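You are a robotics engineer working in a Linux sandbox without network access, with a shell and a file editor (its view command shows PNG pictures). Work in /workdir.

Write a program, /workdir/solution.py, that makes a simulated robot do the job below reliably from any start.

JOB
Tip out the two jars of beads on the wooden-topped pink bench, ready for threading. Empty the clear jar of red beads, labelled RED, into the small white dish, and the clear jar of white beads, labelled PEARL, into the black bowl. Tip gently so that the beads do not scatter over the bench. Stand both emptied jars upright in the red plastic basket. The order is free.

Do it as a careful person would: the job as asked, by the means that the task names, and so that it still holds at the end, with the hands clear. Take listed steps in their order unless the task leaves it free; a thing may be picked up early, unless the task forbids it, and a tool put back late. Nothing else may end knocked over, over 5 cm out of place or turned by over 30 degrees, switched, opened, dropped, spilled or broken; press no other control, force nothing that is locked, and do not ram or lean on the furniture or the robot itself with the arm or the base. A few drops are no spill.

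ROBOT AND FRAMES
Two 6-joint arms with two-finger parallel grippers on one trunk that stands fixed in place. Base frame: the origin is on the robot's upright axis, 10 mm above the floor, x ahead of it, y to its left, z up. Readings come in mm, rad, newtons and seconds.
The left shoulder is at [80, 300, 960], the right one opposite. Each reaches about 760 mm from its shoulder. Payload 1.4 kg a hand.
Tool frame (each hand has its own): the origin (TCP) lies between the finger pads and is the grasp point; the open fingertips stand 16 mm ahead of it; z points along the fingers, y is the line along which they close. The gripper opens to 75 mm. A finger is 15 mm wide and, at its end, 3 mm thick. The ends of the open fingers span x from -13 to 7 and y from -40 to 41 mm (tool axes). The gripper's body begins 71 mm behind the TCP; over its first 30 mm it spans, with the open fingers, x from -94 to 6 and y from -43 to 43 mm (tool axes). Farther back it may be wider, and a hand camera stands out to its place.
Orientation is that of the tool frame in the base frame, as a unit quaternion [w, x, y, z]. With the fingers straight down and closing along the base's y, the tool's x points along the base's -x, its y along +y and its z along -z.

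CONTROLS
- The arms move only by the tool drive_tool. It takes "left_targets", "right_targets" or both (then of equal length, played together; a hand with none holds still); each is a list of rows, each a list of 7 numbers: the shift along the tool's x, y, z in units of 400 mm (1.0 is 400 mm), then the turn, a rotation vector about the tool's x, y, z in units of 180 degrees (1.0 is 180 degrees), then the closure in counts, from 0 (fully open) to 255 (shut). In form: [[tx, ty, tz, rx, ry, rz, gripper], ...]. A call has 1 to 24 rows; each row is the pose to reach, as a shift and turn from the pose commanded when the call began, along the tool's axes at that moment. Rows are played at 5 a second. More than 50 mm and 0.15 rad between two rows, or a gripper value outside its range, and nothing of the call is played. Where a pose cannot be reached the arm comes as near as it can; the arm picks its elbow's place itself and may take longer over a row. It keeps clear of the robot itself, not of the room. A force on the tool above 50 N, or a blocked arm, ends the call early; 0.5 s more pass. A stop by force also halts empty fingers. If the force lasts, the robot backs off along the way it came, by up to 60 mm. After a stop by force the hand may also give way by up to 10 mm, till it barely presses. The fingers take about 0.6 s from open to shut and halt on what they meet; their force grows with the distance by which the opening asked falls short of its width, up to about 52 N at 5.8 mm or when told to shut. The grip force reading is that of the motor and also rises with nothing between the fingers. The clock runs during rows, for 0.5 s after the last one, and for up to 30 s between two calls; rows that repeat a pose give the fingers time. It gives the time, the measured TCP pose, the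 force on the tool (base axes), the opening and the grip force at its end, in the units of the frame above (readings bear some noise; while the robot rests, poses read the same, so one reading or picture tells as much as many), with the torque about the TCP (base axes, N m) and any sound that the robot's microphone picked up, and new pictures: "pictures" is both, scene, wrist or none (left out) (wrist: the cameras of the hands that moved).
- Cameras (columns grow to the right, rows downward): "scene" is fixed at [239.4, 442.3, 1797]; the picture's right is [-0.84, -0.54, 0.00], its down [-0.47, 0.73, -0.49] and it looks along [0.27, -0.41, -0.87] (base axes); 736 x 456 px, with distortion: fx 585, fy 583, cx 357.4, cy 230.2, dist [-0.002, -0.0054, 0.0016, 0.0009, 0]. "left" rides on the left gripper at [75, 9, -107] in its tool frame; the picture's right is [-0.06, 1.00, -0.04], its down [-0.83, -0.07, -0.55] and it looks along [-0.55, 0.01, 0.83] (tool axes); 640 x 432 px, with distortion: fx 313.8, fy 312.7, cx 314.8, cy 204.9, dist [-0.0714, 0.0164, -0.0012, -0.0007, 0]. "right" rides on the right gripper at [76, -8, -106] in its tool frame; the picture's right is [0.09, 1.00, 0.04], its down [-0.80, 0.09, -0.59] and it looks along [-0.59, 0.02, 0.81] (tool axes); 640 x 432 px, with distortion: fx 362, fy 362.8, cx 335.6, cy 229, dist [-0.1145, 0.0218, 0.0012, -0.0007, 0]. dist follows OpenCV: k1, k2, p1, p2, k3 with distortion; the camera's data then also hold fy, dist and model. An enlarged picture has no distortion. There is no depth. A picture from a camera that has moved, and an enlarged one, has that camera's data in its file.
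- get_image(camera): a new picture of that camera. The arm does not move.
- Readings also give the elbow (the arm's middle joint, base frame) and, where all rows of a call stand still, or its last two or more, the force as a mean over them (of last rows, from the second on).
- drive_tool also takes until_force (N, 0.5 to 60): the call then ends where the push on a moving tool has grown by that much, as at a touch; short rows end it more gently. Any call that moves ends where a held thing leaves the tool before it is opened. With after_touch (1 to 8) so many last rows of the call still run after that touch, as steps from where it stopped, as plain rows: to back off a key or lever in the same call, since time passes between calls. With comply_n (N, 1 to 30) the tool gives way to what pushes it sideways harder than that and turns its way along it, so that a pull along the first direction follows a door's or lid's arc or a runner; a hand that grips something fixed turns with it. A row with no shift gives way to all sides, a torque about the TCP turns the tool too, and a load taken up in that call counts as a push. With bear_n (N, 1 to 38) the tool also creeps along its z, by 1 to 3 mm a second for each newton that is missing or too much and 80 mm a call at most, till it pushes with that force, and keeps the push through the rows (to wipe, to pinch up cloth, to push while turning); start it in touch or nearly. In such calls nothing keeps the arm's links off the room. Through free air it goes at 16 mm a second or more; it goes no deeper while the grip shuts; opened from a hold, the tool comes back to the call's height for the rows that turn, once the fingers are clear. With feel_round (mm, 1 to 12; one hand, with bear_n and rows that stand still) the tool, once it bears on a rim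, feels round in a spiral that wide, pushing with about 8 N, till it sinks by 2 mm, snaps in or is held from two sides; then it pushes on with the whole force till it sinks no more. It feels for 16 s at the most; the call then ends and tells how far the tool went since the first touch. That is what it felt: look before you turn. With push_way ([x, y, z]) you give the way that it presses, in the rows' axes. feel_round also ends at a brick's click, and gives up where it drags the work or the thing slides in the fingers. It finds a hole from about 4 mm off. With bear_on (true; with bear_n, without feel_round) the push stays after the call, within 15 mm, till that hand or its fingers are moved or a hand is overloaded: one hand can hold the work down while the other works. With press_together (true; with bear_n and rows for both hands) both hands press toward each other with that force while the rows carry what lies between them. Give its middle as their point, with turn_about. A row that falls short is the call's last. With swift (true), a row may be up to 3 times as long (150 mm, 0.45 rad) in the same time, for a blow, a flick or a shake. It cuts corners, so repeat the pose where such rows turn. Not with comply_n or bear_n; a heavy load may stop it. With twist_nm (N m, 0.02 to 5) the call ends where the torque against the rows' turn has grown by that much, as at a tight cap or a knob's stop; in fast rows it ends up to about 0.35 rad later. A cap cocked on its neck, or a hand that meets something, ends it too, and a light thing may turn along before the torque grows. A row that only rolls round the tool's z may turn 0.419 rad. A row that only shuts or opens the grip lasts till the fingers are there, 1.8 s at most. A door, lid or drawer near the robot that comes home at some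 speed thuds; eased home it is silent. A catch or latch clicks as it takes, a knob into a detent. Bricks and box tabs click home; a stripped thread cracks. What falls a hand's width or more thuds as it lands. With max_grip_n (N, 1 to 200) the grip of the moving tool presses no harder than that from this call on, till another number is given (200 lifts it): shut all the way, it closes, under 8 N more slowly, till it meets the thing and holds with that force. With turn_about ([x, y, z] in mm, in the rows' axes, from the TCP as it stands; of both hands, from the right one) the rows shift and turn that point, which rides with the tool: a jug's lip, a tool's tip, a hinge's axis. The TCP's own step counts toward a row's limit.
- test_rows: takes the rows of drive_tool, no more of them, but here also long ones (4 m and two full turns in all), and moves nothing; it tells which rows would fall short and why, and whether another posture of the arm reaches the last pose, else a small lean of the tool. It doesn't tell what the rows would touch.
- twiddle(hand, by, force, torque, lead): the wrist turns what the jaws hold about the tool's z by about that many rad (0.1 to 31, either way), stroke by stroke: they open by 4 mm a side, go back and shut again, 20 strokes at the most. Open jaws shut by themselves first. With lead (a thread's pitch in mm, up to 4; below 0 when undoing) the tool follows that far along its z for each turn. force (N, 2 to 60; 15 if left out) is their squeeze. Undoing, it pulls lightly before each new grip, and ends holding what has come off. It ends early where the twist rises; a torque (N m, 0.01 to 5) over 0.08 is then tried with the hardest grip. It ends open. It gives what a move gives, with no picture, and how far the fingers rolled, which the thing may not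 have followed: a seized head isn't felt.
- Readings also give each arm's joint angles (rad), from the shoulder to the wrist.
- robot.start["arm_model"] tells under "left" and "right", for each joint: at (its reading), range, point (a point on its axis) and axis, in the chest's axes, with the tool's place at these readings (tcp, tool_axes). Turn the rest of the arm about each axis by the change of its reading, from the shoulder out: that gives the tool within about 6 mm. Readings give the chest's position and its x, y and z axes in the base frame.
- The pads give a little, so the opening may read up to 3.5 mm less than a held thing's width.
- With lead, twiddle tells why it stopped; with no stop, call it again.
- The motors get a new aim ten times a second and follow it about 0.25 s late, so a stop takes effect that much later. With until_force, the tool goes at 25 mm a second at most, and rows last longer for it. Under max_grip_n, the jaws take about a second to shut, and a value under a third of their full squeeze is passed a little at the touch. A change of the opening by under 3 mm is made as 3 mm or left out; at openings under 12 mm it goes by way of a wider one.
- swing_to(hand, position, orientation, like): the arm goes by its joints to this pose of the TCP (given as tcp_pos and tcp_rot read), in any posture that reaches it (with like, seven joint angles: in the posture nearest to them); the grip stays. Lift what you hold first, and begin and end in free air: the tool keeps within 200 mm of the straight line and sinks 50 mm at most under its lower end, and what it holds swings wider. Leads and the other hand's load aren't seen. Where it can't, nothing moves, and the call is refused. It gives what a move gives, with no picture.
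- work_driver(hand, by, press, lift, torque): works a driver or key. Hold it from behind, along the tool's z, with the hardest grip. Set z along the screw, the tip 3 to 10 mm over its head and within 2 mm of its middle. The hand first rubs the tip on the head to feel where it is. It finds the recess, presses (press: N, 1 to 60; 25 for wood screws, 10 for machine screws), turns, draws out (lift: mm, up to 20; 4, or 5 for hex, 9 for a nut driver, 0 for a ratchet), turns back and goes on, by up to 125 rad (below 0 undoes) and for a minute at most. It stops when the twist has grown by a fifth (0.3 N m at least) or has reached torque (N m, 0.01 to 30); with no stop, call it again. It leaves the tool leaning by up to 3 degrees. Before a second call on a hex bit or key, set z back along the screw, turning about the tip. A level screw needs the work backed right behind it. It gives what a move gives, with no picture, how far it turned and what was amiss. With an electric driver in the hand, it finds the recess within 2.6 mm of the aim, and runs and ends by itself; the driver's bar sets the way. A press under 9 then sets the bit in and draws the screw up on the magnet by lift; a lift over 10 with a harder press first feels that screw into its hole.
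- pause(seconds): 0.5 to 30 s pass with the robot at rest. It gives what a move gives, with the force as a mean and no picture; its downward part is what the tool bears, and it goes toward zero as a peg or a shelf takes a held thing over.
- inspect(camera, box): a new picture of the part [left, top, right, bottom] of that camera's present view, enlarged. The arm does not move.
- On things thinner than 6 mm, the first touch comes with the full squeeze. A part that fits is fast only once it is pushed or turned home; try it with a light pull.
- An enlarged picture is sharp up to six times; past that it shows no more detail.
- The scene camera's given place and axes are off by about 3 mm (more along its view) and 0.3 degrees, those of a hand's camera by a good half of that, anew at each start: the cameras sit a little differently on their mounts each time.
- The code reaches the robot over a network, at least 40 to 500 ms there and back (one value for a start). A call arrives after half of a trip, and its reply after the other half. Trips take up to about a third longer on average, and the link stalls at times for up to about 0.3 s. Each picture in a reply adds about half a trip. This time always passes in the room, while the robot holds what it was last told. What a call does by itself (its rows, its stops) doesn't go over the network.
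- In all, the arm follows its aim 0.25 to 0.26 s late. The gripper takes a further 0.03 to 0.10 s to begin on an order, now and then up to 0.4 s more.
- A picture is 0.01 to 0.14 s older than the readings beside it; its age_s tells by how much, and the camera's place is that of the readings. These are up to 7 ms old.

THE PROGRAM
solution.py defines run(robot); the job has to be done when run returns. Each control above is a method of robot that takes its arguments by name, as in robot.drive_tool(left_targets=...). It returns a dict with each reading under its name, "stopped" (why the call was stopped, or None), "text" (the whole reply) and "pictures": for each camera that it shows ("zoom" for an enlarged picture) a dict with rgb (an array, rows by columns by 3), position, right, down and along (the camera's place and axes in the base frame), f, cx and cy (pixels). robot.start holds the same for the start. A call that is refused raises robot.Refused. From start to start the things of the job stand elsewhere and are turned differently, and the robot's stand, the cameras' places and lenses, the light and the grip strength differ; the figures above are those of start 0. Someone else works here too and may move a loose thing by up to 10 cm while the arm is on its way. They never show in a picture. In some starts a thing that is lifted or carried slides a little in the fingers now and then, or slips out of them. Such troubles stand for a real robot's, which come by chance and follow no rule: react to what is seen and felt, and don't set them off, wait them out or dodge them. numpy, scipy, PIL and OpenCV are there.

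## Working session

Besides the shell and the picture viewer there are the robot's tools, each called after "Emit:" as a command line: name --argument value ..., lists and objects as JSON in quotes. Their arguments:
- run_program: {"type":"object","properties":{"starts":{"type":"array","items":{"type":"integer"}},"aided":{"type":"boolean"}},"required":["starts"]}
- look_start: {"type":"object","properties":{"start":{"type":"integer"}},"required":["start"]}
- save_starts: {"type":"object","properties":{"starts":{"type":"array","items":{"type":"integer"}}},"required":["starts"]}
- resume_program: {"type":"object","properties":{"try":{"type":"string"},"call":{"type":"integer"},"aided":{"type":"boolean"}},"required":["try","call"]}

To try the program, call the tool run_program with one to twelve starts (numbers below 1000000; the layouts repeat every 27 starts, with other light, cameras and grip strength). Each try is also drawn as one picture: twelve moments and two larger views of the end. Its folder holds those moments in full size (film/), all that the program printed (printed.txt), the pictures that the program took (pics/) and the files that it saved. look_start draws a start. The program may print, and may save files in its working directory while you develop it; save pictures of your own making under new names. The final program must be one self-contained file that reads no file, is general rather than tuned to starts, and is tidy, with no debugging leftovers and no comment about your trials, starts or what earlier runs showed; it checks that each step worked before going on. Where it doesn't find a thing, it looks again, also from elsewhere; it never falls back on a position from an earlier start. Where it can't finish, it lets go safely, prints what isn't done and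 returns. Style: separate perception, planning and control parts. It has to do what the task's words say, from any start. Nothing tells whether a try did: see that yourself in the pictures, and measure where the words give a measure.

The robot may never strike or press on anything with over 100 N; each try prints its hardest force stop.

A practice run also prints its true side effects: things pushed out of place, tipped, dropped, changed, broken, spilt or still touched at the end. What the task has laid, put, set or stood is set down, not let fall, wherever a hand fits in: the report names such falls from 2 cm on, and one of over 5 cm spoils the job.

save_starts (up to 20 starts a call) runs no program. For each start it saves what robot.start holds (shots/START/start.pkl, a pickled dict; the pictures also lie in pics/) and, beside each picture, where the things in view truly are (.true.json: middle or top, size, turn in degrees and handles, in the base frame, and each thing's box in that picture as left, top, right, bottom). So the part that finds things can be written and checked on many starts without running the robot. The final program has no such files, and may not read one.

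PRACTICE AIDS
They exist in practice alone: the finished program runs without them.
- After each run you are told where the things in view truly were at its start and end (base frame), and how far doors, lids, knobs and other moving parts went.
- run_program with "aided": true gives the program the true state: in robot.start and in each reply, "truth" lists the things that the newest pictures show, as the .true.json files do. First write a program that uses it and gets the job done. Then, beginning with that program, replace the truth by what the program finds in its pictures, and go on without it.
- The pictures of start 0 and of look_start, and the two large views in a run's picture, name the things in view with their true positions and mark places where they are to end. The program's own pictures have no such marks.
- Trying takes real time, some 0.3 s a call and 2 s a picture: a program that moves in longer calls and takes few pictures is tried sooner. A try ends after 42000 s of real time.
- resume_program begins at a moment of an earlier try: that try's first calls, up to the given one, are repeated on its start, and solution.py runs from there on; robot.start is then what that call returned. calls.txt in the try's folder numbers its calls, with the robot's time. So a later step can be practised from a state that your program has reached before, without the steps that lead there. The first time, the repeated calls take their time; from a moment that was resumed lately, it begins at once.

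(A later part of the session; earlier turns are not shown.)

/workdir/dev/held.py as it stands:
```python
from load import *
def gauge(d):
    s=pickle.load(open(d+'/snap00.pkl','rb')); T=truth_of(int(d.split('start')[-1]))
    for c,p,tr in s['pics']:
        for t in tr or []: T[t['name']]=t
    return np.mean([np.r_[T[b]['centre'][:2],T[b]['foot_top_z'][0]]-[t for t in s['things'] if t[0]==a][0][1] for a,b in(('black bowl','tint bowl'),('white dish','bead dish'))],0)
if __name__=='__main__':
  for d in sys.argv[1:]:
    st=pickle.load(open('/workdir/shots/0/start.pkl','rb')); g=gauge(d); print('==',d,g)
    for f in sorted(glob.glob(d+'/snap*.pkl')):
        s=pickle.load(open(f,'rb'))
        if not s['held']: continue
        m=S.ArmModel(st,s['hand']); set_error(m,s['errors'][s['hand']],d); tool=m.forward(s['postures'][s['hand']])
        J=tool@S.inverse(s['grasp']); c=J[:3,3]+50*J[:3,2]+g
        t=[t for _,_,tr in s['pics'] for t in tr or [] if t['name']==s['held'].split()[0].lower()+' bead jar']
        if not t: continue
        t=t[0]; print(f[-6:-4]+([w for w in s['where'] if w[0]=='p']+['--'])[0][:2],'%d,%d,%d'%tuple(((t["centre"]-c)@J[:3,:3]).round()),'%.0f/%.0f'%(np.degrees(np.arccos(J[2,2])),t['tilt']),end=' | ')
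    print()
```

Emit:
run_program --starts '[270,275,285,292,273,274]' --aided false

```text
start 270: the program ran to its end; ended at 435 s after 215 calls; force stops 0; side effects: none; picture: runs/017_start270/film.png
truly, at the start (base frame, mm): red bead jar middle [653.0, 28.0, 890.0], turned 134.0 degrees; bead dish middle [394.0, 139.0, 860.0], turned 30.0 degrees; narrow red basket top [458.0, -219.0, 844.0], turned 171.0 degrees; pearl bead jar middle [814.0, 195.0, 890.0], turned 171.0 degrees; tint bowl middle [504.0, 25.0, 868.0], turned 13.0 degrees; plastic basket middle [458.0, -219.0, 870.0], turned 171.0 degrees; lace roll middle [427.0, -470.0, 855.0], turned 131.0 degrees; bead spoon middle [618.0, 209.0, 847.0], turned -176.0 degrees; spool winder switch middle [615.0, -250.0, 892.0], slid to -0.0 (shut 0.0, open 2.0); lace bench second upper drawer middle [481.0, -398.0, 574.0], slid to 0.0 (shut 0.0, open 340.0); thread spool winder middle [662.0, -196.0, 942.0], turned -92.0 degrees; spool winder spindle middle [690.0, -247.0, 901.0], turned to -0.0 degrees (shut 0.0, open 360.0); broad bangle middle [196.0, 679.0, 849.0], turned 178.0 degrees
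truly, at the end (base frame, mm): red bead jar middle [466.0, -167.0, 894.0], turned 109.0 degrees; bead dish middle [394.0, 139.0, 860.0], turned 30.0 degrees; narrow red basket top [458.0, -219.0, 844.0], turned 171.0 degrees; pearl bead jar middle [418.0, -289.0, 894.0], turned 134.0 degrees; tint bowl middle [504.0, 25.0, 868.0], turned 13.0 degrees; plastic basket middle [458.0, -219.0, 870.0], turned 171.0 degrees; lace roll middle [427.0, -470.0, 855.0], turned 131.0 degrees; empty spool middle [375.0, -547.0, 870.0], turned 161.0 degrees; empty spool middle [403.0, -618.0, 870.0], turned 178.0 degrees
truly, parts that move: spool winder switch slides from 0 (shut) to 2 (open) mm: -0 at the start, -0 to -0 on the way, -0 at the end; lace bench second upper drawer slides from 0 (shut) to 340 (open) mm: 0 at the start, 0 to 0 on the way, 0 at the end; spool winder spindle turns from 0 (shut) to 360 (open) degrees: -0 at the start, -0 to -0 on the way, -0 at the end; orange sequins drawer slides from 0 (shut) to 115 (open) mm: 0 at the start, 0 to 0 on the way, 0 at the end; rose sequins drawer slides from 0 (shut) to 115 (open) mm: 0 at the start, 0 to 0 on the way, 0 at the end; lace meter zero key slides from 0 (shut) to 2 (open) mm: -0 at the start, -0 to -0 on the way, -0 at the end; gold sequins drawer slides from 0 (shut) to 115 (open) mm: 0 at the start, 0 to 0 on the way, 0 at the end; silver sequins drawer slides from 0 (shut) to 115 (open) mm: 0 at the start, 0 to 0 on the way, 0 at the end
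Planning anew: the left arm stopped: stopped in row 6 (left hand): the held thing left the tool; the commanded pose is now the measured one.
Planning anew: the PEARL jar has slipped out of the fingers.

start 275: the program ran to its end; ended at 246 s after 132 calls; force stops 0; side effects: none; picture: runs/017_start275/film.png
truly, at the start (base frame, mm): red bead jar middle [263.0, -865.0, 892.0], turned 72.0 degrees; bead dish middle [447.0, -515.0, 862.0], turned 103.0 degrees; narrow red basket top [21.0, -605.0, 846.0], turned -88.0 degrees; pearl bead jar middle [366.0, -929.0, 892.0], turned 147.0 degrees; tint bowl middle [331.0, -704.0, 870.0], turned 112.0 degrees; talc tin middle [262.0, -535.0, 903.0], turned -99.0 degrees; tongs middle [791.0, 389.0, 857.0], turned 99.0 degrees; bead spoon middle [449.0, -737.0, 849.0], turned 118.0 degrees
truly, at the end (base frame, mm): red bead jar middle [-51.0, -642.0, 896.0], turned 101.0 degrees; bead dish middle [447.0, -515.0, 862.0], turned 103.0 degrees; narrow red basket top [21.0, -611.0, 846.0], turned -88.0 degrees; pearl bead jar middle [98.0, -635.0, 896.0], turned 75.0 degrees; tint bowl middle [331.0, -704.0, 870.0], turned 112.0 degrees; talc tin middle [262.0, -535.0, 903.0], turned -99.0 degrees; plastic basket middle [21.0, -611.0, 872.0], turned -88.0 degrees
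truly, parts that move: black sequins drawer slides from 0 (shut) to 115 (open) mm: -0 at the start, -0 to -0 on the way, -0 at the end; spool winder switch slides from 0 (shut) to 2 (open) mm: -0 at the start, -0 to -0 on the way, -0 at the end; spool winder spindle turns from 0 (shut) to 360 (open) degrees: -0 at the start, -0 to -0 on the way, -0 at the end; blue sequins drawer slides from 0 (shut) to 115 (open) mm: 0 at the start, 0 to 0 on the way, 0 at the end; white sequins drawer slides from 0 (shut) to 115 (open) mm: 0 at the start, 0 to 0 on the way, 0 at the end; teal sequins drawer slides from 0 (shut) to 115 (open) mm: 0 at the start, 0 to 0 on the way, 0 at the end; purple sequins drawer slides from 0 (shut) to 115 (open) mm: 0 at the start, 0 to 0 on the way, 0 at the end; cream beads drawer slides from 0 (shut) to 115 (open) mm: 0 at the start, 0 to 0 on the way, 0 at the end

start 285: the program ran to its end; ended at 268 s after 136 calls; force stops 0; side effects: none; picture: runs/017_start285/film.png
truly, at the start (base frame, mm): red bead jar middle [342.0, 923.0, 890.0], turned 176.0 degrees; bead dish middle [89.0, 621.0, 861.0], turned -139.0 degrees; narrow red basket top [378.0, 416.0, 844.0], turned 36.0 degrees; pearl bead jar middle [407.0, 782.0, 890.0], turned 154.0 degrees; tint bowl middle [281.0, 654.0, 868.0], turned 47.0 degrees; plastic basket middle [378.0, 416.0, 871.0], turned 36.0 degrees; lace roll middle [553.0, 191.0, 855.0], turned -118.0 degrees; spool winder switch middle [534.0, 482.0, 892.0], slid to -0.0 (shut 0.0, open 2.0); empty spool middle [594.0, 73.0, 868.0], turned -165.0 degrees; thread spool winder middle [528.0, 553.0, 942.0], turned -46.0 degrees; empty spool middle [648.0, 72.0, 868.0], turned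 -136.0 degrees; lace bench second upper drawer middle [545.0, 282.0, 574.0], slid to 0.0 (shut 0.0, open 340.0); spool winder spindle middle [584.0, 537.0, 901.0], turned to -0.0 degrees (shut 0.0, open 360.0); lace meter zero key middle [723.0, 197.0, 902.0], slid to -0.0 (shut 0.0, open 2.0); card core middle [689.0, 15.0, 868.0], turned -136.0 degrees; thread cone middle [759.0, -43.0, 895.0], turned -136.0 degrees
truly, at the end (base frame, mm): red bead jar middle [349.0, 466.0, 895.0], turned 96.0 degrees; bead dish middle [89.0, 621.0, 861.0], turned -139.0 degrees; narrow red basket top [378.0, 416.0, 844.0], turned 36.0 degrees; pearl bead jar middle [393.0, 353.0, 895.0], turned 178.0 degrees; tint bowl middle [281.0, 654.0, 868.0], turned 47.0 degrees; plastic basket middle [378.0, 416.0, 871.0], turned 36.0 degrees; spool winder switch middle [534.0, 482.0, 892.0], slid to -0.0 (shut 0.0, open 2.0); lace roll middle [553.0, 191.0, 855.0], turned -118.0 degrees
truly, parts that move: spool winder switch slides from 0 (shut) to 2 (open) mm: -0 at the start, -0 to -0 on the way, -0 at the end; lace bench second upper drawer slides from 0 (shut) to 340 (open) mm: 0 at the start, 0 to 0 on the way, 0 at the end; spool winder spindle turns from 0 (shut) to 360 (open) degrees: -0 at the start, -0 to -0 on the way, -0 at the end; lace meter zero key slides from 0 (shut) to 2 (open) mm: -0 at the start, -0 to -0 on the way, -0 at the end; gold sequins drawer slides from 0 (shut) to 115 (open) mm: 0 at the start, 0 to 0 on the way, 0 at the end; teal sequins drawer slides from 0 (shut) to 115 (open) mm: 0 at the start, 0 to 0 on the way, 0 at the end; black sequins drawer slides from 0 (shut) to 115 (open) mm: -0 at the start, -0 to -0 on the way, -0 at the end;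 silver sequins drawer slides from 0 (shut) to 115 (open) mm: -0 at the start, -0 to -0 on the way, -0 at the end

start 292: the program ran to its end; ended at 313 s after 150 calls; force stops 0; side effects: none; picture: runs/017_start292/film.png
truly, at the start (base frame, mm): red bead jar middle [663.0, 733.0, 891.0], turned -174.0 degrees; bead dish middle [369.0, 476.0, 861.0], turned -71.0 degrees; pearl bead jar middle [523.0, 568.0, 891.0], turned -144.0 degrees; tint bowl middle [492.0, 374.0, 868.0], turned 174.0 degrees; plastic basket middle [590.0, 177.0, 871.0], turned -129.0 degrees; bead spoon middle [449.0, 602.0, 848.0], turned -148.0 degrees; bangle set middle [685.0, 507.0, 894.0], turned -69.0 degrees; thread spool winder middle [791.0, 334.0, 942.0], turned -51.0 degrees; spool winder switch middle [791.0, 263.0, 893.0], slid to -0.0 (shut 0.0, open 2.0); spool winder spindle middle [846.0, 314.0, 901.0], turned to -0.0 degrees (shut 0.0, open 360.0)
truly, at the end (base frame, mm): red bead jar middle [546.0, 249.0, 895.0], turned 142.0 degrees; bead dish middle [369.0, 476.0, 861.0], turned -71.0 degrees; narrow red basket top [590.0, 177.0, 845.0], turned -129.0 degrees; pearl bead jar middle [628.0, 146.0, 895.0], turned -109.0 degrees; tint bowl middle [492.0, 374.0, 868.0], turned 174.0 degrees; bead spoon middle [449.0, 602.0, 848.0], turned -148.0 degrees
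truly, parts that move: spool winder switch slides from 0 (shut) to 2 (open) mm: -0 at the start, -0 to -0 on the way, -0 at the end; spool winder spindle turns from 0 (shut) to 360 (open) degrees: -0 at the start, -0 to -0 on the way, -0 at the end; orange sequins drawer slides from 0 (shut) to 115 (open) mm: 0 at the start, 0 to 0 on the way, 0 at the end; rose sequins drawer slides from 0 (shut) to 115 (open) mm: 0 at the start, 0 to 0 on the way, 0 at the end; white sequins drawer slides from 0 (shut) to 115 (open) mm: 0 at the start, 0 to 0 on the way, 0 at the end; purple sequins drawer slides from 0 (shut) to 115 (open) mm: 0 at the start, 0 to 0 on the way, 0 at the end; gold beads drawer slides from 0 (shut) to 115 (open) mm: 0 at the start, 0 to 0 on the way, 0 at the end; silver beads drawer slides from 0 (shut) to 115 (open) mm: 0 at the start, 0 to 0 on the way, 0 at the end
Planning anew: the black bowl has been moved.

start 273: the program ran to its end; ended at 358 s after 170 calls; force stops 0; side effects: none; picture: runs/017_start273/film.png
truly, at the start (base frame, mm): red bead jar middle [768.0, 100.0, 905.0], turned -106.0 degrees; bead dish middle [390.0, 171.0, 875.0], turned 82.0 degrees; narrow red basket top [429.0, -239.0, 859.0], turned -168.0 degrees; pearl bead jar middle [726.0, -22.0, 905.0], turned 26.0 degrees; tint bowl middle [378.0, 8.0, 882.0], turned 164.0 degrees; plastic basket middle [429.0, -239.0, 885.0], turned -168.0 degrees; spool winder switch middle [599.0, -289.0, 907.0], slid to -0.0 (shut 0.0, open 2.0); bead spoon middle [541.0, 150.0, 862.0], turned -144.0 degrees; lace roll middle [421.0, -535.0, 869.0], turned -153.0 degrees; thread spool winder middle [643.0, -233.0, 956.0], turned -89.0 degrees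; spool winder spindle middle [674.0, -282.0, 915.0], turned to -0.0 degrees (shut 0.0, open 360.0); talc tin middle [591.0, 72.0, 940.0], turned 89.0 degrees; lace bench second upper drawer middle [473.0, -444.0, 589.0], slid to 0.0 (shut 0.0, open 340.0); lace meter zero key middle [547.0, -627.0, 917.0], slid to -0.0 (shut 0.0, open 2.0); card core middle [400.0, -739.0, 881.0], turned -179.0 degrees; thread spool winder cord middle [833.0, -276.0, 875.0]
truly, at the end (base frame, mm): red bead jar middle [385.0, -170.0, 909.0], turned -114.0 degrees; bead dish middle [390.0, 171.0, 875.0], turned 82.0 degrees; narrow red basket top [429.0, -239.0, 859.0], turned -168.0 degrees; pearl bead jar middle [449.0, -293.0, 909.0], turned 7.0 degrees; tint bowl middle [378.0, 8.0, 882.0], turned 164.0 degrees; plastic basket middle [429.0, -239.0, 885.0], turned -168.0 degrees; lace roll middle [421.0, -535.0, 869.0], turned -153.0 degrees; bead spoon middle [541.0, 150.0, 862.0], turned -144.0 degrees; spool winder switch middle [599.0, -289.0, 907.0], slid to -0.0 (shut 0.0, open 2.0)
truly, parts that move: spool winder switch slides from 0 (shut) to 2 (open) mm: -0 at the start, -0 to -0 on the way, -0 at the end; spool winder spindle turns from 0 (shut) to 360 (open) degrees: -0 at the start, -0 to -0 on the way, -0 at the end; lace bench second upper drawer slides from 0 (shut) to 340 (open) mm: 0 at the start, 0 to 0 on the way, 0 at the end; lace meter zero key slides from 0 (shut) to 2 (open) mm: -0 at the start, -0 to -0 on the way, -0 at the end; teal sequins drawer slides from 0 (shut) to 115 (open) mm: 0 at the start, 0 to 0 on the way, 0 at the end; blue sequins drawer slides from 0 (shut) to 115 (open) mm: 0 at the start, 0 to 0 on the way, 0 at the end; red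 sequins drawer slides from 0 (shut) to 115 (open) mm: 0 at the start, 0 to 0 on the way, 0 at the end; gold sequins drawer slides from 0 (shut) to 115 (open) mm: 0 at the start, 0 to 0 on the way, 0 at the end
Planning anew: the RED jar has slid in the fingers.
Planning anew: the RED jar has slid in the fingers.
Planning anew: the RED jar is not seen upright where it was put.

start 274: the program ran to its end; ended at 335 s after 153 calls; force stops 0; side effects: none; picture: runs/017_start274/film.png
truly, at the start (base frame, mm): red bead jar middle [562.0, 268.0, 896.0], turned -107.0 degrees; bead dish middle [401.0, 313.0, 866.0], turned 9.0 degrees; narrow red basket top [426.0, -97.0, 850.0], turned -85.0 degrees; pearl bead jar middle [794.0, 271.0, 896.0], turned 85.0 degrees; tint bowl middle [405.0, 123.0, 874.0], turned -174.0 degrees; lace roll middle [412.0, -329.0, 860.0], turned 129.0 degrees; bead spoon middle [540.0, 351.0, 853.0], turned 162.0 degrees; empty spool middle [400.0, -442.0, 873.0], turned 179.0 degrees; empty spool middle [399.0, -492.0, 873.0], turned 179.0 degrees; plastic basket middle [426.0, -97.0, 874.0], turned -85.0 degrees; card core middle [388.0, -562.0, 872.0], turned 179.0 degrees; lace meter zero key middle [540.0, -456.0, 908.0], slid to -0.0 (shut 0.0, open 2.0); perfume box middle [674.0, 112.0, 908.0], turned 19.0 degrees; lace bench second upper drawer middle [474.0, -270.0, 580.0], slid to 0.0 (shut 0.0, open 340.0); spool winder switch middle [606.0, -120.0, 898.0], slid to -0.0 (shut 0.0, open 2.0); thread cone middle [397.0, -652.0, 901.0], turned 179.0 degrees
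truly, at the end (base frame, mm): red bead jar middle [482.0, -95.0, 900.0], turned -170.0 degrees; bead dish middle [401.0, 313.0, 866.0], turned 9.0 degrees; narrow red basket top [426.0, -97.0, 850.0], turned -85.0 degrees; pearl bead jar middle [362.0, -104.0, 900.0], turned 34.0 degrees; tint bowl middle [405.0, 123.0, 874.0], turned -174.0 degrees; lace roll middle [412.0, -329.0, 860.0], turned 129.0 degrees; empty spool middle [400.0, -442.0, 873.0], turned 179.0 degrees; empty spool middle [399.0, -492.0, 873.0], turned 179.0 degrees; plastic basket middle [426.0, -97.0, 874.0], turned -85.0 degrees; card core middle [388.0, -562.0, 872.0], turned 179.0 degrees; bead spoon middle [540.0, 351.0, 853.0], turned 162.0 degrees; lace meter zero key middle [540.0, -456.0, 908.0], slid to -0.0 (shut 0.0, open 2.0)
truly, parts that move: lace meter zero key slides from 0 (shut) to 2 (open) mm: -0 at the start, -0 to -0 on the way, -0 at the end; lace bench second upper drawer slides from 0 (shut) to 340 (open) mm: 0 at the start, 0 to 0 on the way, 0 at the end; spool winder switch slides from 0 (shut) to 2 (open) mm: -0 at the start, -0 to -0 on the way, -0 at the end; lace winder crank turns from 0 (shut) to 360 (open) degrees: 0 at the start, 0 to 0 on the way, 0 at the end; white sequins drawer slides from 0 (shut) to 115 (open) mm: 0 at the start, 0 to 0 on the way, 0 at the end; black sequins drawer slides from 0 (shut) to 115 (open) mm: 0 at the start, 0 to 0 on the way, 0 at the end; spool winder spindle turns from 0 (shut) to 360 (open) degrees: -0 at the start, -0 to -0 on the way, -0 at the end; green sequins drawer slides from 0 (shut) to 115 (open) mm: 0 at the start, 0 to 0 on the way, 0 at the end
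```

```bash
cd /workdir && cat dev/brief.sh && cd dev && ./brief.sh 017 | cut -c1-190 | head -120
```

```text
#!/bin/bash
# brief.sh RUNNO : steps and failures of each start
for d in /workdir/runs/$1_*; do echo "== ${d##*start} $(grep -h END $d/dbg.txt)"; grep -e STEP -e FAILED -e Error -e ' tilt' $d/dbg.txt | cut -c6-90 | sed -e 's/  */ /g' -e 's/STEP //' -e 's/ jar / /' -e 's/\[\]//' -e 's/\(tilt ...\).*/\1/' -e 's/ @.*//' | tr '\n' '|'; echo; done
== 270 1088 END MB 652 cpu 109
45 RED pick l 0.16 p30 h68 s0 r649 y-9|65 RED pour l 0.17 p31 h68 s-4 [72. 0.]| tilt 125|83 RED stow l 0.06 p32 h68 s-4 r613 y-12|101 PEARL pick l 1.22 p18 h92 s18 r759 y-6|118 PEARL set dow
== 273  896 END MB 671 cpu 100
40 PEARL pick r 0.37 p20 h78 s0 r722 y-6|57 PEARL pour r 0.26 p20 h78 s0 [132. -18.]| tilt 126|75 PEARL stow r 0.06 p21 h77 s-1 r382 y0|92 RED pick l 0.83 p15 h88 s0 r736 y-15|111 RED pour l
== 274  831 END MB 654 cpu 73
44 RED pick l 0.24 p25 h68 s0 r506 y24|62 RED pour l 0.18 p25 h68 s-0 [96. 0.]| tilt 125|80 RED stow l 0.06 p25 h68 s-1 r575 y0|99 PEARL pick l 0.27 p20 h88 s0 r735 y0|116 PEARL pour l 0.22 
== 275  626 END MB 524 cpu 53
26 RED pick r 0.30 p20 h88 s0 r600 y-6|42 RED pour r 0.26 p20 h88 s-0 [240. 18.]| tilt 125|59 RED stow r 0.09 p21 h88 s-0 r352 y60|77 PEARL pick r 0.41 p20 h88 s0 r698 y6|94 PEARL pour r 0.3
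== 285  706 END MB 526 cpu 58
27 RED pick l 0.21 p25 h78 s0 r682 y-3|44 RED pour l 0.16 p24 h78 s1 [180. 0.]| tilt 125|63 RED stow l 0.06 p25 h78 s0 r329 y-48|82 PEARL pick l 0.46 p25 h88 s0 r593 y-39|98 PEARL pour l 0.4
== 292  856 END MB 545 cpu 72
26 PEARL pick l 0.34 p25 h68 s0 r534 y-45|43 PEARL pour l 0.25 p25 h68 s-0 [264. 18.]|FAILED the black bowl has been moved|57 PEARL pour l 0.24 p24 h69 s-0 [264. 18.]| tilt 125|75 PEARL stow
```

View /workdir/runs/017_start273/film.png

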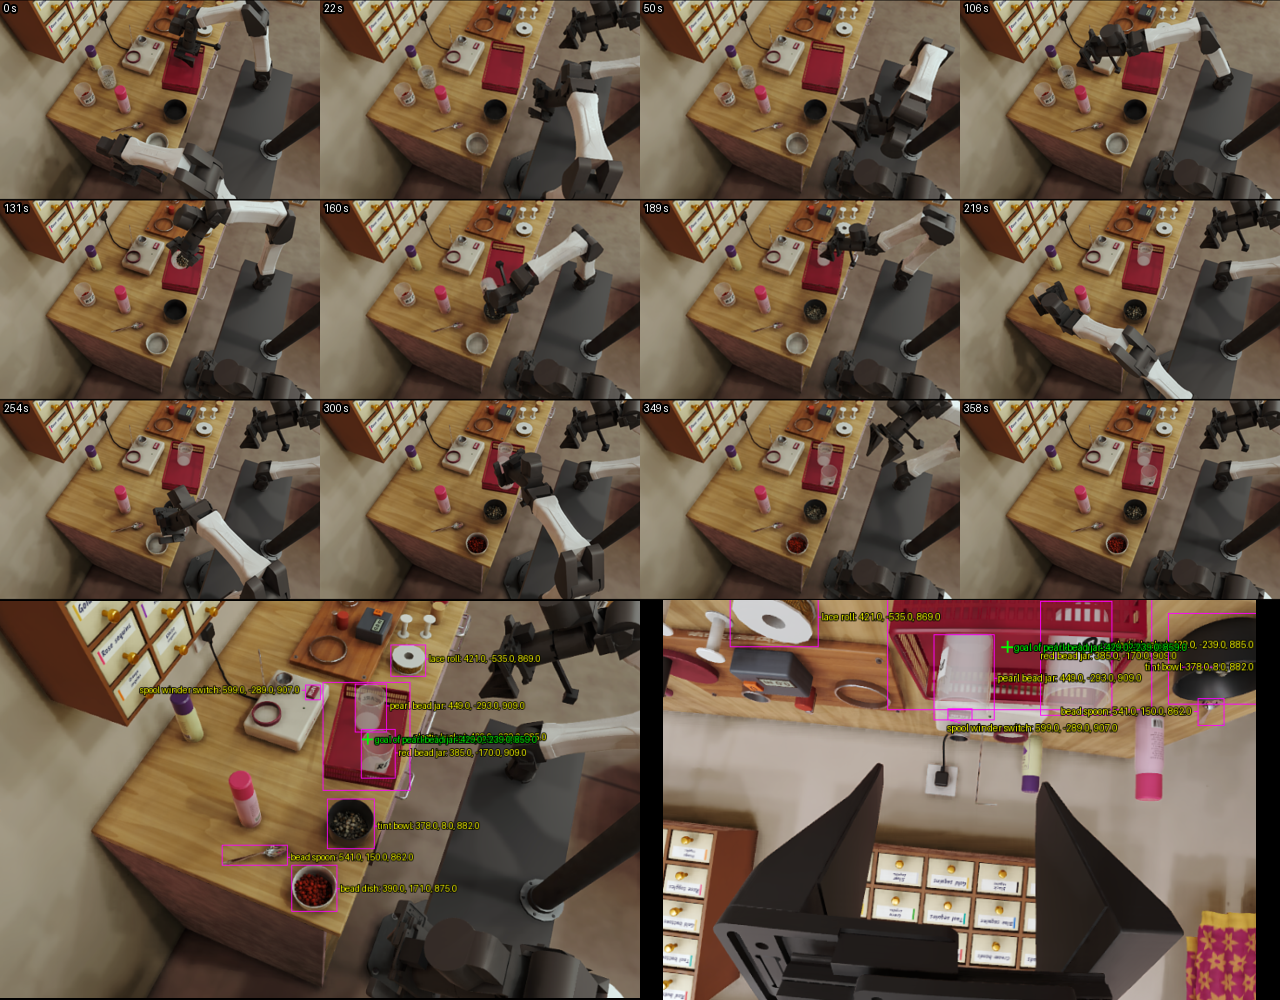

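```bash
cd /workdir && sed -n '/111 RED/,$p' runs/017_start273/dbg.txt | cut -c1-170; echo; sed -n '/43 PEARL/,/75 PEARL/p' runs/017_start292/dbg.txt | cut -c1-170; echo; sed -n '/101 PEARL/,$p' runs/017_start270/dbg.txt | cut -c1-170
```

```text
 548 STEP 111 RED jar pour l 0.29 p15 h89 s-1 [ 48. -18.][]
 553 route 18.0 [ 5. 27.] 20
 596   seat [ 2.3  -1.02  2.17  0.39] 0.29 69.0
 600   snap 16 114
 600   left? white dish 0.93 0.93 [0.44 0.08]
 611   seat [ 0.24  0.73 -1.18 -0.38] 0.3 69.0
 616   snap 17 117
 617   left? white dish 0.73 0.75 [3.1  5.86]
 631   seat [ 0.01 -0.68  0.4   0.08] 0.34 69.0
 635   snap 18 120
 635   left? white dish 0.03 0.06 [-1.9  18.91]
 681   seat [ 0.04  0.19 -0.18  0.32] 0.35 69.0
 681   snap 19 126
 681   tilt 125.07751099928674
 705   speckle white dish None
 708 STEP 130 RED jar stow l 0.04 p17 h88 s1 r576 y12 @386,-175
 708 route 40.0 [27. 26.] 7
 728   seat [ -1.72 -17.1   -1.06  -0.41] 0.23 69.0
 732   snap 20 132
 732   left? red basket 0.5 0.47 [-2.4  16.28]
 732 FAILED the RED jar has slid in the fingers
 738 STEP 133 RED jar stow l 0.90 p16 h71 s-1 r576 y0 @386,-175
 738 route 40.0 [72. 26.] 2
 757   seat [-1.35 -5.19 -1.8   2.78] 0.2 69.0
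 760   snap 21 135
 760   left? red basket 0.51 0.44 [-4.28  7.71]
 772   seat [ 3.38 22.87  1.94 -1.95] 0.22 69.0
 776   snap 22 139
 776   left? red basket 0.85 0.77 [0.03 1.72]
 776 FAILED the RED jar has slid in the fingers
 779 STEP 140 RED jar stow l 0.03 p18 h89 s-0 r576 y12 @386,-175
 779 route 40.0 [13. 26.] 2
 796   seat [-1.25 -0.93  1.66  0.61] 0.23 69.0
 799   snap 23 143
 800   left? red basket 0.81 0.81 [ 1.08 -1.17]
 816   lower [10.4  7.8  4.7  5.7]
 820   snap 24 149
 830   snap 25 152
 830   stands [-4.72 -5.65  1.46] 0.13 aim [ 3.45  7.39 -1.46]
 833 FAILED the RED jar is not seen upright where it was put
 833 route 40.0 [32. 17.] 2
 843 route 40.0 [22. 72.] 2
 851 route 40.0 [72. 66.] 2
 856 route 40.0 [66. 72.] 2
 866 route 40.0 [72. 72.] 2
 875 route 40.0 [72. 22.] 2
 882   snap 26 167
 883   again RED jar 0.59 [1.11 4.67]
 886   fallen? 0.72 [ 384.77 -171.52  862.68] [ 0.01 -0.    1.  ]
 886   new clutter 0
 887 route 40.0 [22. 22.] 2
 895   again RED jar 0.73 [-0.85 -7.19]
 895   again PEARL jar 0.72 [ 7.27 -1.43]
 896   snap 27 170
 896   speckle white dish 0.06395714
 896   speckle black bowl 0.07115654
 896 END MB 671 cpu 100

 178 STEP 43 PEARL jar pour l 0.25 p25 h68 s-0 [264.  18.][]
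 178 route 40.0 [20. 33.] 3
 194   seat [-0.79  0.84 -0.01 -0.92] 0.3 68.0
 198   snap 4 45
 198   left? black bowl 0.69 0.73 [-3.1   3.33]
 220   seat [0.23 0.49 0.78 1.29] 0.31 68.0
 224   snap 5 49
 224   left? black bowl 0.86 0.86 [0.42 0.22]
 238   seat [-0.4  -0.57 -0.59  0.05] 0.42 68.0
 243   snap 6 52
 243   left? black bowl 0.13 0.46 [-14.02  16.36]
 254 FAILED the black bowl has been moved
 254 route 40.0 [33. 72.] 4
 276   snap 7 56
 276   again black bowl 0.86 [-0.71  0.51]
 276   new clutter 0
 279 STEP 57 PEARL jar pour l 0.24 p24 h69 s-0 [264.  18.][]
 279 route 40.0 [72. 33.] 6
 301   seat [ 0.6  -0.21  0.25 -0.42] 0.29 68.0
 305   snap 8 59
 326   seat [-0.07  0.01  0.18  0.05] 0.31 68.0
 330   snap 9 63
 345   seat [-0.18  0.15 -0.19  0.29] 0.41 68.0
 350   snap 10 66
 397   seat [ 0.16 -0.78  0.31 -0.51] 0.4 68.0
 397   snap 11 71
 397   tilt 125.45996558397607
 424   speckle black bowl None
 427 STEP 75 PEARL jar stow l 0.08 p24 h68 s0 r588 y36 @628,148

 472 STEP 101 PEARL jar pick l 1.22 p18 h92 s18 r759 y-6 @812,198
 472 route 40.0 [21. 14.] 6
 494   snap 12 103
 494   left? PEARL jar 0.63 0.63 [-2.59  0.48]
 504   snap 13 107
 505   servo [2.88 0.65 1.49] 0.31
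 509   servo [-0.44 -5.17  0.65] 0.32
 514   servo [-0.06 -3.52  0.68] 0.3
 520   servo [ 1.41 -1.21  1.67] 0.31
 522   snap 14 114
 522   at [-21.01   2.3   90.56] [-18.   0.  92.] bend 0.23482682432138346
 527   grip 69.3
 534   seat [0.35 1.55 0.78 0.35] 0.32 69.3
 534   snap 15 117
 542 STEP 118 PEARL jar set down l 1.06 p18 h91 s21 r719 y-12 @770,189
 542 route 10.0 [31. 19.] 2
 569   seat [-1.9  -2.91  4.58 -1.15] 0.35 68.0
 589   lower [ 7.8  7.3  2.7  0.5 -0.5 -0.9]
 593   snap 16 127
 603   snap 17 130
 603   stands [-0.12  1.31  2.75] 0.34 aim [-4.02 -1.63 -2.75]
 613 STEP 131 PEARL jar pick l 0.65 p20 h88 s0 r723 y-9 @774,191
 613 route 40.0 [ 9. 20.] 2
 637   snap 18 133
 638   servo [-1.06  0.5   2.35] 0.34
 644   servo [ 0.58 -0.46 -1.5 ] 0.32
 650   servo [ 0.74 -0.34  0.65] 0.31
 657   servo [ 0.68 -0.69  0.11] 0.3
 659   snap 19 140
 659   at [ 0.    2.71 87.25] [-0.  0. 88.] bend 0.5868268243213834
 665   grip 69.7
 671 STOP t: 286.7
left_tcp_pos: [766.0, 187.2, 999.5]
left_tcp_rot: [0.616, 0.155, 0.769, -0.074]
left_wrist_force: [-1.9, 0.0, -0.4]
left_wrist_torque: [0.01, -0.02, -0.02]
left_opening: 0.0
left_grasp_force: 39.8
left_joint angles: [0.122, 0.991, 0.0, 0.845, -0.028, 1.381, -0.126]
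left_elbow: [298.9, 271.0, 1104.9]
right_tcp_pos: [209.7, -295.2, 1092.9]
right_tcp_rot: [0.401, -0.002, 0.916, 0.014]
right_wrist_force: [0.3, -0.3, -0.8]
right_wrist_torque: [0.0, 0.05, 0.01]
right_opening: 75.0
right_grasp_force: 0.2
right_joint angles: [0.0, -0.906, 0.0, 2.004, 1.218, 1.545, 0.007]
right_elbow: [-128.2, -299.8, 1123.1]
left joints allow a turn about the tool's z of: [1.92, -2.094]
chest position: [-0.1, 0.0, 959.9]
chest axes: [[1.0, 0.0, 0.0], [0.0, 1.0, 0.0], [0.0, 0.0, 1.0]]
stopped in row 6 (left hand): the held thing left the tool; the commanded pose is now the measured one
 673 FAILED the left arm stopped: stopped in row 6 (left hand): the held thing left the tool; the commanded pose is now the measured one
 677 FAILED the PEARL jar has slipped out of the fingers
 679 route 40.0 [24. 71.] 10
 695 route 40.0 [71. 72.] 2
 701 route 40.0 [72. 72.] 2
 718 route 40.0 [72. 72.] 2
 725 route 40.0 [72. 32.] 3
 738   snap 20 158
 738   again PEARL jar 0.73 [ 2.82 -2.75]
 743   fallen? 0.74 [773.94 190.71 839.85] [ 0.02 -0.02  1.  ]
 743   new clutter 0
 754 STEP 159 PEARL jar pick l 0.65 p20 h88 s0 r725 y-9 @777,190
 754 route 40.0 [32. 20.] 2
 790   snap 21 161
 799   snap 22 164
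 799   servo [ 1.29 -0.87  1.05] 0.34
 805   servo [0.58 0.88 0.01] 0.32
 811   servo [ 0.56 -0.79  0.03] 0.31
 817   servo [ 0.34 -3.77  0.37] 0.3
 820   snap 23 171
 820   at [-1.45  2.11 86.92] [-0.  0. 88.] bend 0.5298268243213835
 826   grip 69.5
 833   seat [-0.03 -1.01  0.13  0.91] 0.33 69.5
 833   snap 24 174
 840 STEP 175 PEARL jar pour l 0.50 p20 h87 s1 [240.  18.][]
 841 route 28.0 [29. 32.] 6
 881   seat [ 0.23  0.94 -0.42 -0.11] 0.31 69.3
 885   snap 25 177
 885   left? black bowl 0.48 0.48 [0.96 1.92]
 906   seat [-0.12 -0.04 -0.57 -0.11] 0.35 69.5
 910   snap 26 182
 910   left? black bowl 0.32 0.31 [-2.51 -4.53]
 924   seat [-0.06 -0.28  0.4  -0.19] 0.45 69.3
 929   snap 27 185
 929   left? black bowl 0.0 0.01 [ 3.79 13.61]
 973   seat [-0.1   0.49 -0.61 -0.27] 0.45 69.3
 973   snap 28 190
 973   tilt 125.92509319613515
 996   speckle black bowl None
 999 STEP 194 PEARL jar stow l 0.17 p20 h88 s0 r683 y12 @414,-285
 999 route 40.0 [30. 26.] 9
1019   seat [ 2.15 -1.62  1.31  0.08] 0.29 69.1
1022   snap 29 196
1023   left? red basket 0.7 0.7 [-0.77  4.01]
1040   seat [ 0.64 -0.81 -0.21  0.96] 0.32 69.1
1044   snap 30 202
1044   left? red basket 0.72 0.73 [0.57 4.58]
1061   lower [12.2  9.2  7.1  6.7]
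1066   snap 31 208
1075   snap 32 211
1075   stands [2.46 0.44 7.71] 0.24 aim [-3.82  3.44 -7.71]
1075 route 40.0 [26. 32.] 2
1086   again RED jar 0.89 [-4.95 11.55]
1086   again PEARL jar 0.84 [-2.55  4.16]
1088   snap 33 215
1088   speckle white dish 0.054312766
1088   speckle black bowl 0.049788557
1088 END MB 652 cpu 109
```

```bash
cd /workdir && cat parts/b1_views.py parts/b2_things.py
```

```text
# -------------------------------------------------------- perception: pictures

TO_TINT = np.float32([[1, 0, 0], [-1, -1, 1], [0, 1, 0]])  # from log RGB to redness, blueness and lightness
CONTRAST = np.float32([1.5, 1.5, 1.0])                     # how much a change of each makes an edge


def sample(image, pixels):
    """Bilinear samples of an image at pixels (... x 2); zero outside of it."""
    flat = pixels.reshape(-1, 2).astype(np.float32)
    padded = np.r_[flat, np.zeros((1024 - len(flat) % 1024, 2), np.float32)].reshape(-1, 1024, 2)
    values = cv2.remap(image, padded, None, cv2.INTER_LINEAR)
    return values.reshape((-1,) + image.shape[2:])[:len(flat)].reshape(pixels.shape[:-1] + image.shape[2:])


def blur(image, width):
    return cv2.GaussianBlur(np.float32(image), (0, 0), width)


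class View:
    """A picture and its camera, whose pose depends on some estimates."""

    def __init__(self, picture, estimates):
        self.rgb, self.estimates = picture["rgb"], estimates
        self.pose = self.locate()
        self.focus = np.array([picture["f"], picture.get("fy", picture["f"])])
        self.centre = np.array([picture["cx"], picture["cy"]])
        self.distortion = np.array(picture.get("dist", np.zeros(5)), float)
        self.smooth = blur(self.rgb, 0.8) + 10
        self.tint = np.log(self.smooth) @ TO_TINT
        self.clear = np.zeros(self.rgb.shape[:2], np.float32)  # 1 where the robot hides nothing
        self.clear[3:-3, 3:-3] = 1

    def locate(self):
        raise NotImplementedError

    @property
    def eye(self):
        return self.pose[:3, 3]

    @cached_property
    def colours(self):
        """For each colour, how well each pixel has it (0 to 1)."""
        redness, blueness, lightness = cv2.split(self.tint)
        red, wood = ramp(redness, 0.3, 0.55), ramp(blueness, -0.2, -0.34)
        pale = ramp(lightness, 4.1, 4.5) * (1 - wood) * ramp(blueness, 0.25, 0.1)
        return {"red": red * ramp(redness + blueness, 0.1, 0.3), "black": ramp(lightness, 4.5, 4.0) * (1 - red),
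                "white": pale * ramp(redness, 0.25, 0.12), "milky": pale, "wood": wood * ramp(redness, 0.6, 0.45)}

    @cached_property
    def edges(self):
        """The direction of the edge at each pixel as a vector at twice its angle, of length 0 to 1."""
        across, down = (cv2.Sobel(self.tint * CONTRAST, -1, *order) / 8 for order in ((1, 0), (0, 1)))
        energy = (across ** 2 + down ** 2).sum(2) + 0.02 ** 2
        return blur(cv2.merge([(down ** 2 - across ** 2).sum(2) / energy, -2 * (across * down).sum(2) / energy]), 0.8)

    @cached_property
    def crisp_edges(self):
        """The edges without the broad ones of shading."""
        return self.edges - 0.8 * blur(self.edges, 6)

    def speckle(self, points):
        """How mottled the picture is at the points, as over a heap of beads; None if they are hidden."""
        pixels = self.project(points)
        pixels = pixels[sample(self.clear, pixels) > 0.99]
        if len(pixels) < 0.7 * len(points):
            return None
        width = self.focus[0] * 1.2 / norm(points.mean(0) - self.eye)
        lightness = blur(self.tint[..., 2], width)
        across, down = (cv2.Sobel(lightness, -1, *order) * width / 8 for order in ((1, 0), (0, 1)))
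        a, b, c = (sample(blur(product_, 2 * width), pixels) for product_ in (across ** 2, across * down, down ** 2))
        return np.median(np.sqrt(np.abs(a + c - np.hypot(a - c, 2 * b))))

    def project(self, points):
        return self.project_local((points - self.eye) @ self.pose[:3, :3])

    def project_local(self, points):
        depth = np.maximum(points[..., 2], 1e-3)
        x, y = np.clip(points[..., 0] / depth, -9, 9), np.clip(points[..., 1] / depth, -9, 9)
        k1, k2, p1, p2, k3 = self.distortion
        r2 = np.minimum(x * x + y * y, 2.5)
        gain = 1 + r2 * (k1 + r2 * (k2 + r2 * k3))
        return self.centre + self.focus * stack(x * gain + 2 * p1 * x * y + p2 * (r2 + 2 * x * x),
                                                y * gain + 2 * p2 * x * y + p1 * (r2 + 2 * y * y))

    def rays(self, pixels):
        """Directions of the pixels in the camera's axes."""
        rays = np.tile(UP, pixels.shape[:-1] + (1,))
        for _ in range(10):
            rays[..., :2] += (pixels - self.project_local(rays)) / self.focus
        return unit(rays)

    def hide(self, centres, radii):
        """Mark the pixels that these spheres cover."""
        for centre, radius in zip(centres, radii):
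            ray = centre - self.eye
            if ray @ self.pose[:3, 2] > radius:
                across = unit(np.cross(ray, self.pose[:3, 1]))
                axes = np.c_[across, np.cross(unit(ray), across), unit(ray)]
                outline = self.project(apply(pose(axes, centre), circle(radius, 0, 12)))
                cv2.fillPoly(self.clear, [np.int32(outline)], 0)


class SceneView(View):
    """A picture from the fixed camera, whose given pose is off by a small turn and shift."""

    def __init__(self, picture, error):
        self.given, self.error = camera_pose(picture), error
        super().__init__(picture, [error])

    def locate(self):
        return pose(from_rotvec(self.error.value[:3]) @ self.given[:3, :3], self.given[:3, 3] + self.error.value[3:])


class HandView(View):
    """A picture from a hand's camera, whose pose follows from the arm's model and the play in its joints."""

    def __init__(self, picture, model, angles, link_angles, load):
        picture['state'] = (model.hand, angles, link_angles, load, model.error.copy())  #dbg
        self.model, self.angles = model, link_angles
        self.torque = model.weight_torque(angles, load)
        self.mount = inverse(model.nominal(angles)) @ camera_pose(picture)
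        self.play = Estimate(np.zeros(6), np.array([0.12, 0.06, 0.06, 0.08, 0.1, 0.1]) * DEG)
        super().__init__(picture, [model.calibration, self.play])
        self.hide(apply(self.tool, model.hand_spheres[:, :3]), 1.25 * model.hand_spheres[:, 3] + 2)

    @property
    def tool(self):
        error = self.model.error
        return self.model.forward(self.angles + error[:6] + error[6:12] * self.torque + self.play.value)

    def locate(self):
        return self.tool @ self.mount @ self.model.mount_error


# ---------------------------------------------------------- perception: things

def climb(score, tries, spread, rounds):
    """The numbers with the best score, by a random search: each round scatters copies of the best tries."""
    random = np.random.default_rng(0)
    for copies, scatter, keep in rounds:
        tries = np.repeat(tries, copies, 0)
        tries += random.normal(0, scatter, tries.shape) * random.uniform(0.2, 1.3, (len(tries), 1)) * spread
        scores = np.concatenate([score(part) for part in np.array_split(tries, len(tries) // 600 + 1)])
        tries = tries[np.argsort(-scores)[:keep]]
    return tries[0]


class Thing:
    """A thing of the job. It rests on a level base, and its frame is at the middle of its foot."""

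    HEADINGS = [0.0]

    def __init__(self, name, colour, base, size, size_spread):
        self.name, self.colour, self.base = name, colour, base
        self.place = Estimate(np.zeros(3), [30, 30, 0.2])  # x, y, heading
        self.size = Estimate(size, size_spread)
        self.raised, self.lean = 0.0, np.eye(3)

    @property
    def estimates(self):
        return [self.base, self.place, self.size]

    @property
    def foot(self):
        return np.r_[self.place.value[:2], self.base.value + self.raised]

    @property
    def pose(self):
        return pose(self.lean @ rot(2, self.place.value[2]), self.foot)

    @property
    def height(self):
        return self.size.value[2]

    def silhouette(self, view):
        """The pixels of the view that the thing covers, and a little more."""
        rim = self.outline(np.array([1e3, 0, 0]))[0]
        pixels = view.project(apply(self.pose, np.r_[rim, rim * [1, 1, 0]]))
        mask = cv2.fillPoly(np.zeros_like(view.clear), [cv2.convexHull(np.int32(pixels.round()))], 1)
        return cv2.dilate(mask, np.ones((7, 7)))

    def colour_match(self, views, poses):
        """For each pose, how far the thing's colour shows within it and not around it."""
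        shares = []
        for probes in self.probes():
            points, hits, seen = apply(poses, probes), 0, 0
            for view in views:
                pixels = view.project(points)
                clear = sample(view.clear, pixels)
                hits += (sample(view.colours[self.colour], pixels) * clear).mean(-1)
                seen += clear.mean(-1)
            shares.append(hits / np.maximum(seen, 0.4 + 0.25 * len(views)))
        return shares[0] - 0.5 * shares[1]

    def edge_match(self, views, poses, crisp=False):
        """For each pose, how far the thing's outline runs along edges."""
        hits, seen = 0, 0
        for view in views:
            points, directions = self.outline(apply(inverse(poses), view.eye[None])[..., 0, :])
            pixels = view.project(apply(poses, points))
            x, y = np.moveaxis(unit(view.project(apply(poses, points + directions)) - pixels), -1, 0)
            clear = sample(view.clear, pixels)
            edges = sample(view.crisp_edges if crisp else view.edges, pixels)
            hits += ((edges * stack(x * x - y * y, 2 * x * y)).sum(-1) * clear).mean(-1)
            seen += clear.mean(-1)
        return hits / np.maximum(seen, 0.4 + 0.25 * len(views))

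    def match(self, views, poses):
        return self.edge_match(views, poses) * ramp(self.colour_match(views, poses), 0, 0.7)

    def best_of(self, views, places, jitter, favour=0.0):
        """Refine the likeliest of the places (x, y, z, heading); gives the best match and its place."""
        def poses():
            return pose(rot(2, places[:, 3]), places[:, :3])

        places = np.c_[places, np.zeros(len(places)) + favour]
        places = places[np.argsort(-self.colour_match(views, poses()))[:500]]
        random = np.random.default_rng(0)
        jitter = np.r_[jitter, 0]
        for copies, keep in ((3, 100), (6, 30), (10, 10), (15, 1)):
            places = np.repeat(places, copies, 0) + random.uniform(-1, 1, (copies * len(places), 5)) * jitter
            scores = self.match(views, poses()) + places[:, 4]
            places, jitter = places[np.argsort(-scores)[:keep]], 0.55 * jitter
        return scores.max(), places[0, :4]

    def search(self, views, middle, reach, others=(), rise=0.0):
        """The best match and its place around `middle`, apart from the other things."""
        step = self.size.value[0] / 4
        offsets = np.arange(-reach, reach, step)
        places = grid(offsets, offsets, [0], self.HEADINGS).reshape(-1, 4)
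        places = places[norm(places[:, :2]) <= reach] + np.r_[middle[:2], self.base.value, 0]
        for other in others:
            places = places[other.footprint(places[:, :3]) > 20]
        jitter = [step, step, rise, 0.4 * (len(self.HEADINGS) > 1)]
        return self.best_of(views, places, jitter, -norm(places[:, :2] - middle[:2]) / 5000)

    def put(self, place):
        self.place.value[:] = self.place.mean[:] = place[[0, 1, 3]]


class Round(Thing):
    """An open cup. Its size is its radius at the rim, how much less that is at the foot, and its height."""

    WALL = 1.8

    @property
    def radius(self):
        return self.size.value[0]

    def _face(self, eyes, rim, insets, floor, sides):
        """Points of one face's edges, and the edges' directions: along the rim, the foot and the two sides.

        `rim` holds angles from the side that faces the eye, and `insets` how far the points lie within the wall.
        """
        radius, taper, height = self.size.value
        heights = np.r_[np.full(len(rim), height), np.full(10, floor), np.tile(np.linspace(6, height - 4, sides), 2)]
        level_radius = radius - taper * (1 - eyes[..., None, 2] / height)
        half = np.arccos(np.minimum(level_radius / norm(eyes[..., None, :2]), 1))
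        angles = bearing(eyes)[..., None] + np.r_[rim, np.zeros(10 + 2 * sides)]
        angles = angles + half * np.r_[0 * rim, np.linspace(-0.9, 0.9, 10), np.repeat([-1, 1], sides)]
        outward = level(angles)
        radii = radius - taper * (1 - heights / height) - insets
        on_side = np.arange(len(heights))[:, None] >= len(rim) + 10
        directions = np.where(on_side, UP + taper / height * outward, level(angles + np.pi / 2))
        return radii[:, None] * outward + heights[:, None] * UP, directions

    def outline(self, eyes):
        """Points of the edges that show from the eyes, and the edges' directions, in the thing's frame."""
        rim = np.arange(32) * np.pi / 16
        return self._face(eyes, rim, self.WALL * np.r_[ramp(np.cos(rim), 0.1, 0.5), np.zeros(30)], 0, 10)

    def probes(self):
        """Points within the thing and points around it."""
        within = np.r_[circle(0.7 * self.radius, 0.6 * self.height, 7), circle(0.2 * self.radius, 25, 3)]
        return within, circle(self.radius + 30, self.height / 2, 8)

    def footprint(self, points):
        """Horizontal distance from the thing's side, below zero within it."""
        return segment_distance(points, self.foot, self.foot + self.height * self.lean[:, 2]) - self.radius

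    def distance(self, points):
        local = (points - self.foot) @ self.lean - UP * self.height / 2
        return corner_distance(norm(local[..., :2]) - self.radius, np.abs(local[..., 2]) - self.height / 2)


class Jar(Round):
    """A clear cup, whose floor shows through its wall."""

    FLOOR = 4.0
    EMPTY_WEIGHT, FULL_WEIGHT = 0.4, 2.3  # N

    def outline(self, eyes):
        return self._face(eyes, np.arange(32) * np.pi / 16, self.WALL / 3, self.FLOOR, 10)

    @property
    def fallen(self):
        return self.lean[2, 2] < 1

    def facing(self, direction, foot):
        """The jar's pose at this foot, with its x axis turned toward the direction."""
        return pose(self.lean @ rot(2, bearing(direction @ self.lean)), foot)

    def search_fallen(self, views, reach, others):
        """The best match and its pose around the jar's place, if it may lie, lean or stand on something."""
        def poses(lies):
            """From the middle of the rim and the turn about x and y."""
            axes = from_rotvec(stack(lies[:, 3], lies[:, 4], 0))
            return pose(axes, lies[:, :3] - self.height * axes[..., 2])

        span = np.array([reach, reach, 20, 1.8, 1.8])
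        lies = self.foot @ np.eye(3, 5) + span * np.random.default_rng(0).uniform(-1, 1, (80000, 5))
        lies = lies[np.all([norm(lies[:, 3:]) < 1.8] + [jar.footprint(lies[:, :3]) > 20 for jar in others], 0)]
        tilts = norm(lies[:, 3:])
        lies[:, 2] += 12 + self.height * np.maximum(np.cos(tilts), 0) + self.radius * np.sin(tilts)
        lies = lies[np.argsort(-self.colour_match(views, poses(lies)))[:15000]]
        rounds = (1, 0, 1500), (8, 1, 500), (15, 0.8, 200), (20, 0.6, 80), (30, 0.45, 40), (40, 0.3, 20), (60, 0.15, 1)
        best = poses(climb(lambda lie: self.edge_match(views, poses(lie)), lies, [7, 7, 6, 0.2, 0.2], rounds)[None])
        return self.match(views, best)[0], best[0]

    def spheres(self, grasp):
        """Spheres (x, y, z, radius) that cover the jar, in the frame of a tool that holds it so."""
        centres = np.r_[circle(self.radius - 16, 14, 6), circle(self.radius - 16, self.height - 14, 6),
                        [UP * self.height / 2]]
        return np.c_[apply(inverse(grasp), centres), [20] * 12 + [self.radius + 5]]


def side_grasp(pitch, height, short, roll=0.0):
    """The tool's pose in the jar's frame: pitched down, at a height, short of the jar's axis, and rolled aside."""
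    return pose(rot(0, roll) @ rot(1, np.pi / 2 + pitch), stack(-short, 0, height))


def grasp_numbers(grasp):
    """The pitch, height, shortfall and roll of a grasp."""
    return np.array([np.arctan2(-grasp[2, 2], -grasp[2, 0]), grasp[2, 3], -grasp[0, 3], np.arcsin(grasp[2, 1])])


class NearJar(Jar):
    """A jar so near to a hand's camera that both faces of its wall show."""

    FAIR_MATCH = 0.17

    def __init__(self, jar, view):
        super().__init__(jar.name, jar.colour, jar.base, jar.size.value, np.zeros(3))
        self.view, self.lean = view, jar.lean

    def outline(self, eyes):
        outer = self._face(eyes, np.linspace(-1.3, 1.3, 24), 0, 1, 20)
        inner = self._face(eyes, np.arange(36) * np.pi / 18, self.WALL, self.FLOOR, 20)
        return np.concatenate([outer, inner], -2)

    def _best(self, poses_of, guesses, spread):
        """The numbers that fit the picture best, and how well. The first of the guesses is the likeliest."""
        def match(tries):
            return self.edge_match([self.view], poses_of(tries), crisp=True)

        best = climb(lambda tries: match(tries) - 0.015 * np.log1p(norm((tries - guesses[0]) / spread) ** 2), guesses,
                     spread, ((3500, 1, 400), (12, 0.3, 120), (15, 0.15, 25), (25, 0.08, 8), (40, 0.04, 1)))
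        return best, match(best[None])[0]

    def standing(self, foot, spread):
        """Where the jar's foot is, and how well that fits."""
        return self._best(lambda feet: pose(self.lean, feet), [foot], spread)

    def held(self, grasp):
        """How the jar sits in the fingers, where it can slide and pivot, and how well that fits."""
        def poses_of(seats):
            return self.view.tool @ inverse(shifted(side_grasp(*seats[:, :4].T), stack(0, seats[:, 4], 0)))

        pitch, height, short, roll = grasp_numbers(grasp)
        guesses = stack(pitch, np.r_[height, 65, 77, 89, 100], short, roll, 0)
        seat, score = self._best(poses_of, guesses, np.array([6 * DEG, 9, 7, 4 * DEG, 1.5]))
        return side_grasp(*seat[:4]), score


class Basket(Thing):
    """An open box. Its size is half its width, half its length, and its height."""

    HEADINGS = np.arange(0, np.pi, 0.35)
    FLOOR = 4.0

    def outline(self, eyes):
        """Points of the rim and its directions, in the basket's frame."""
        turns = np.repeat(np.arange(4) * np.pi / 2, 16)
        directions = level(turns + np.pi / 2)
        along = np.tile(np.linspace(-0.92, 0.92, 16), 4)[:, None]
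        return (level(turns) + along * directions + UP) * self.size.value, directions

    def probes(self):
        rim = self.outline(None)[0][::5]
        return rim * [0.8, 0.85, 0.3], rim * [1.5, 1.35, 0.5]

    def footprint(self, points):
        local = np.abs((points - self.foot) @ self.pose[:3, :3]) - self.size.value
        return corner_distance(local[..., 0], local[..., 1])

    def distance(self, points):
        return corner_distance(np.abs(self.footprint(points) + 3) - 3, points[..., 2] - self.foot[2] - self.height)
```

```bash
cd /workdir/dev && python3 snaps.py 2 1.0 273:19 273:20 273:21 273:22 273:23 273:25
```

```text
(no output)
```

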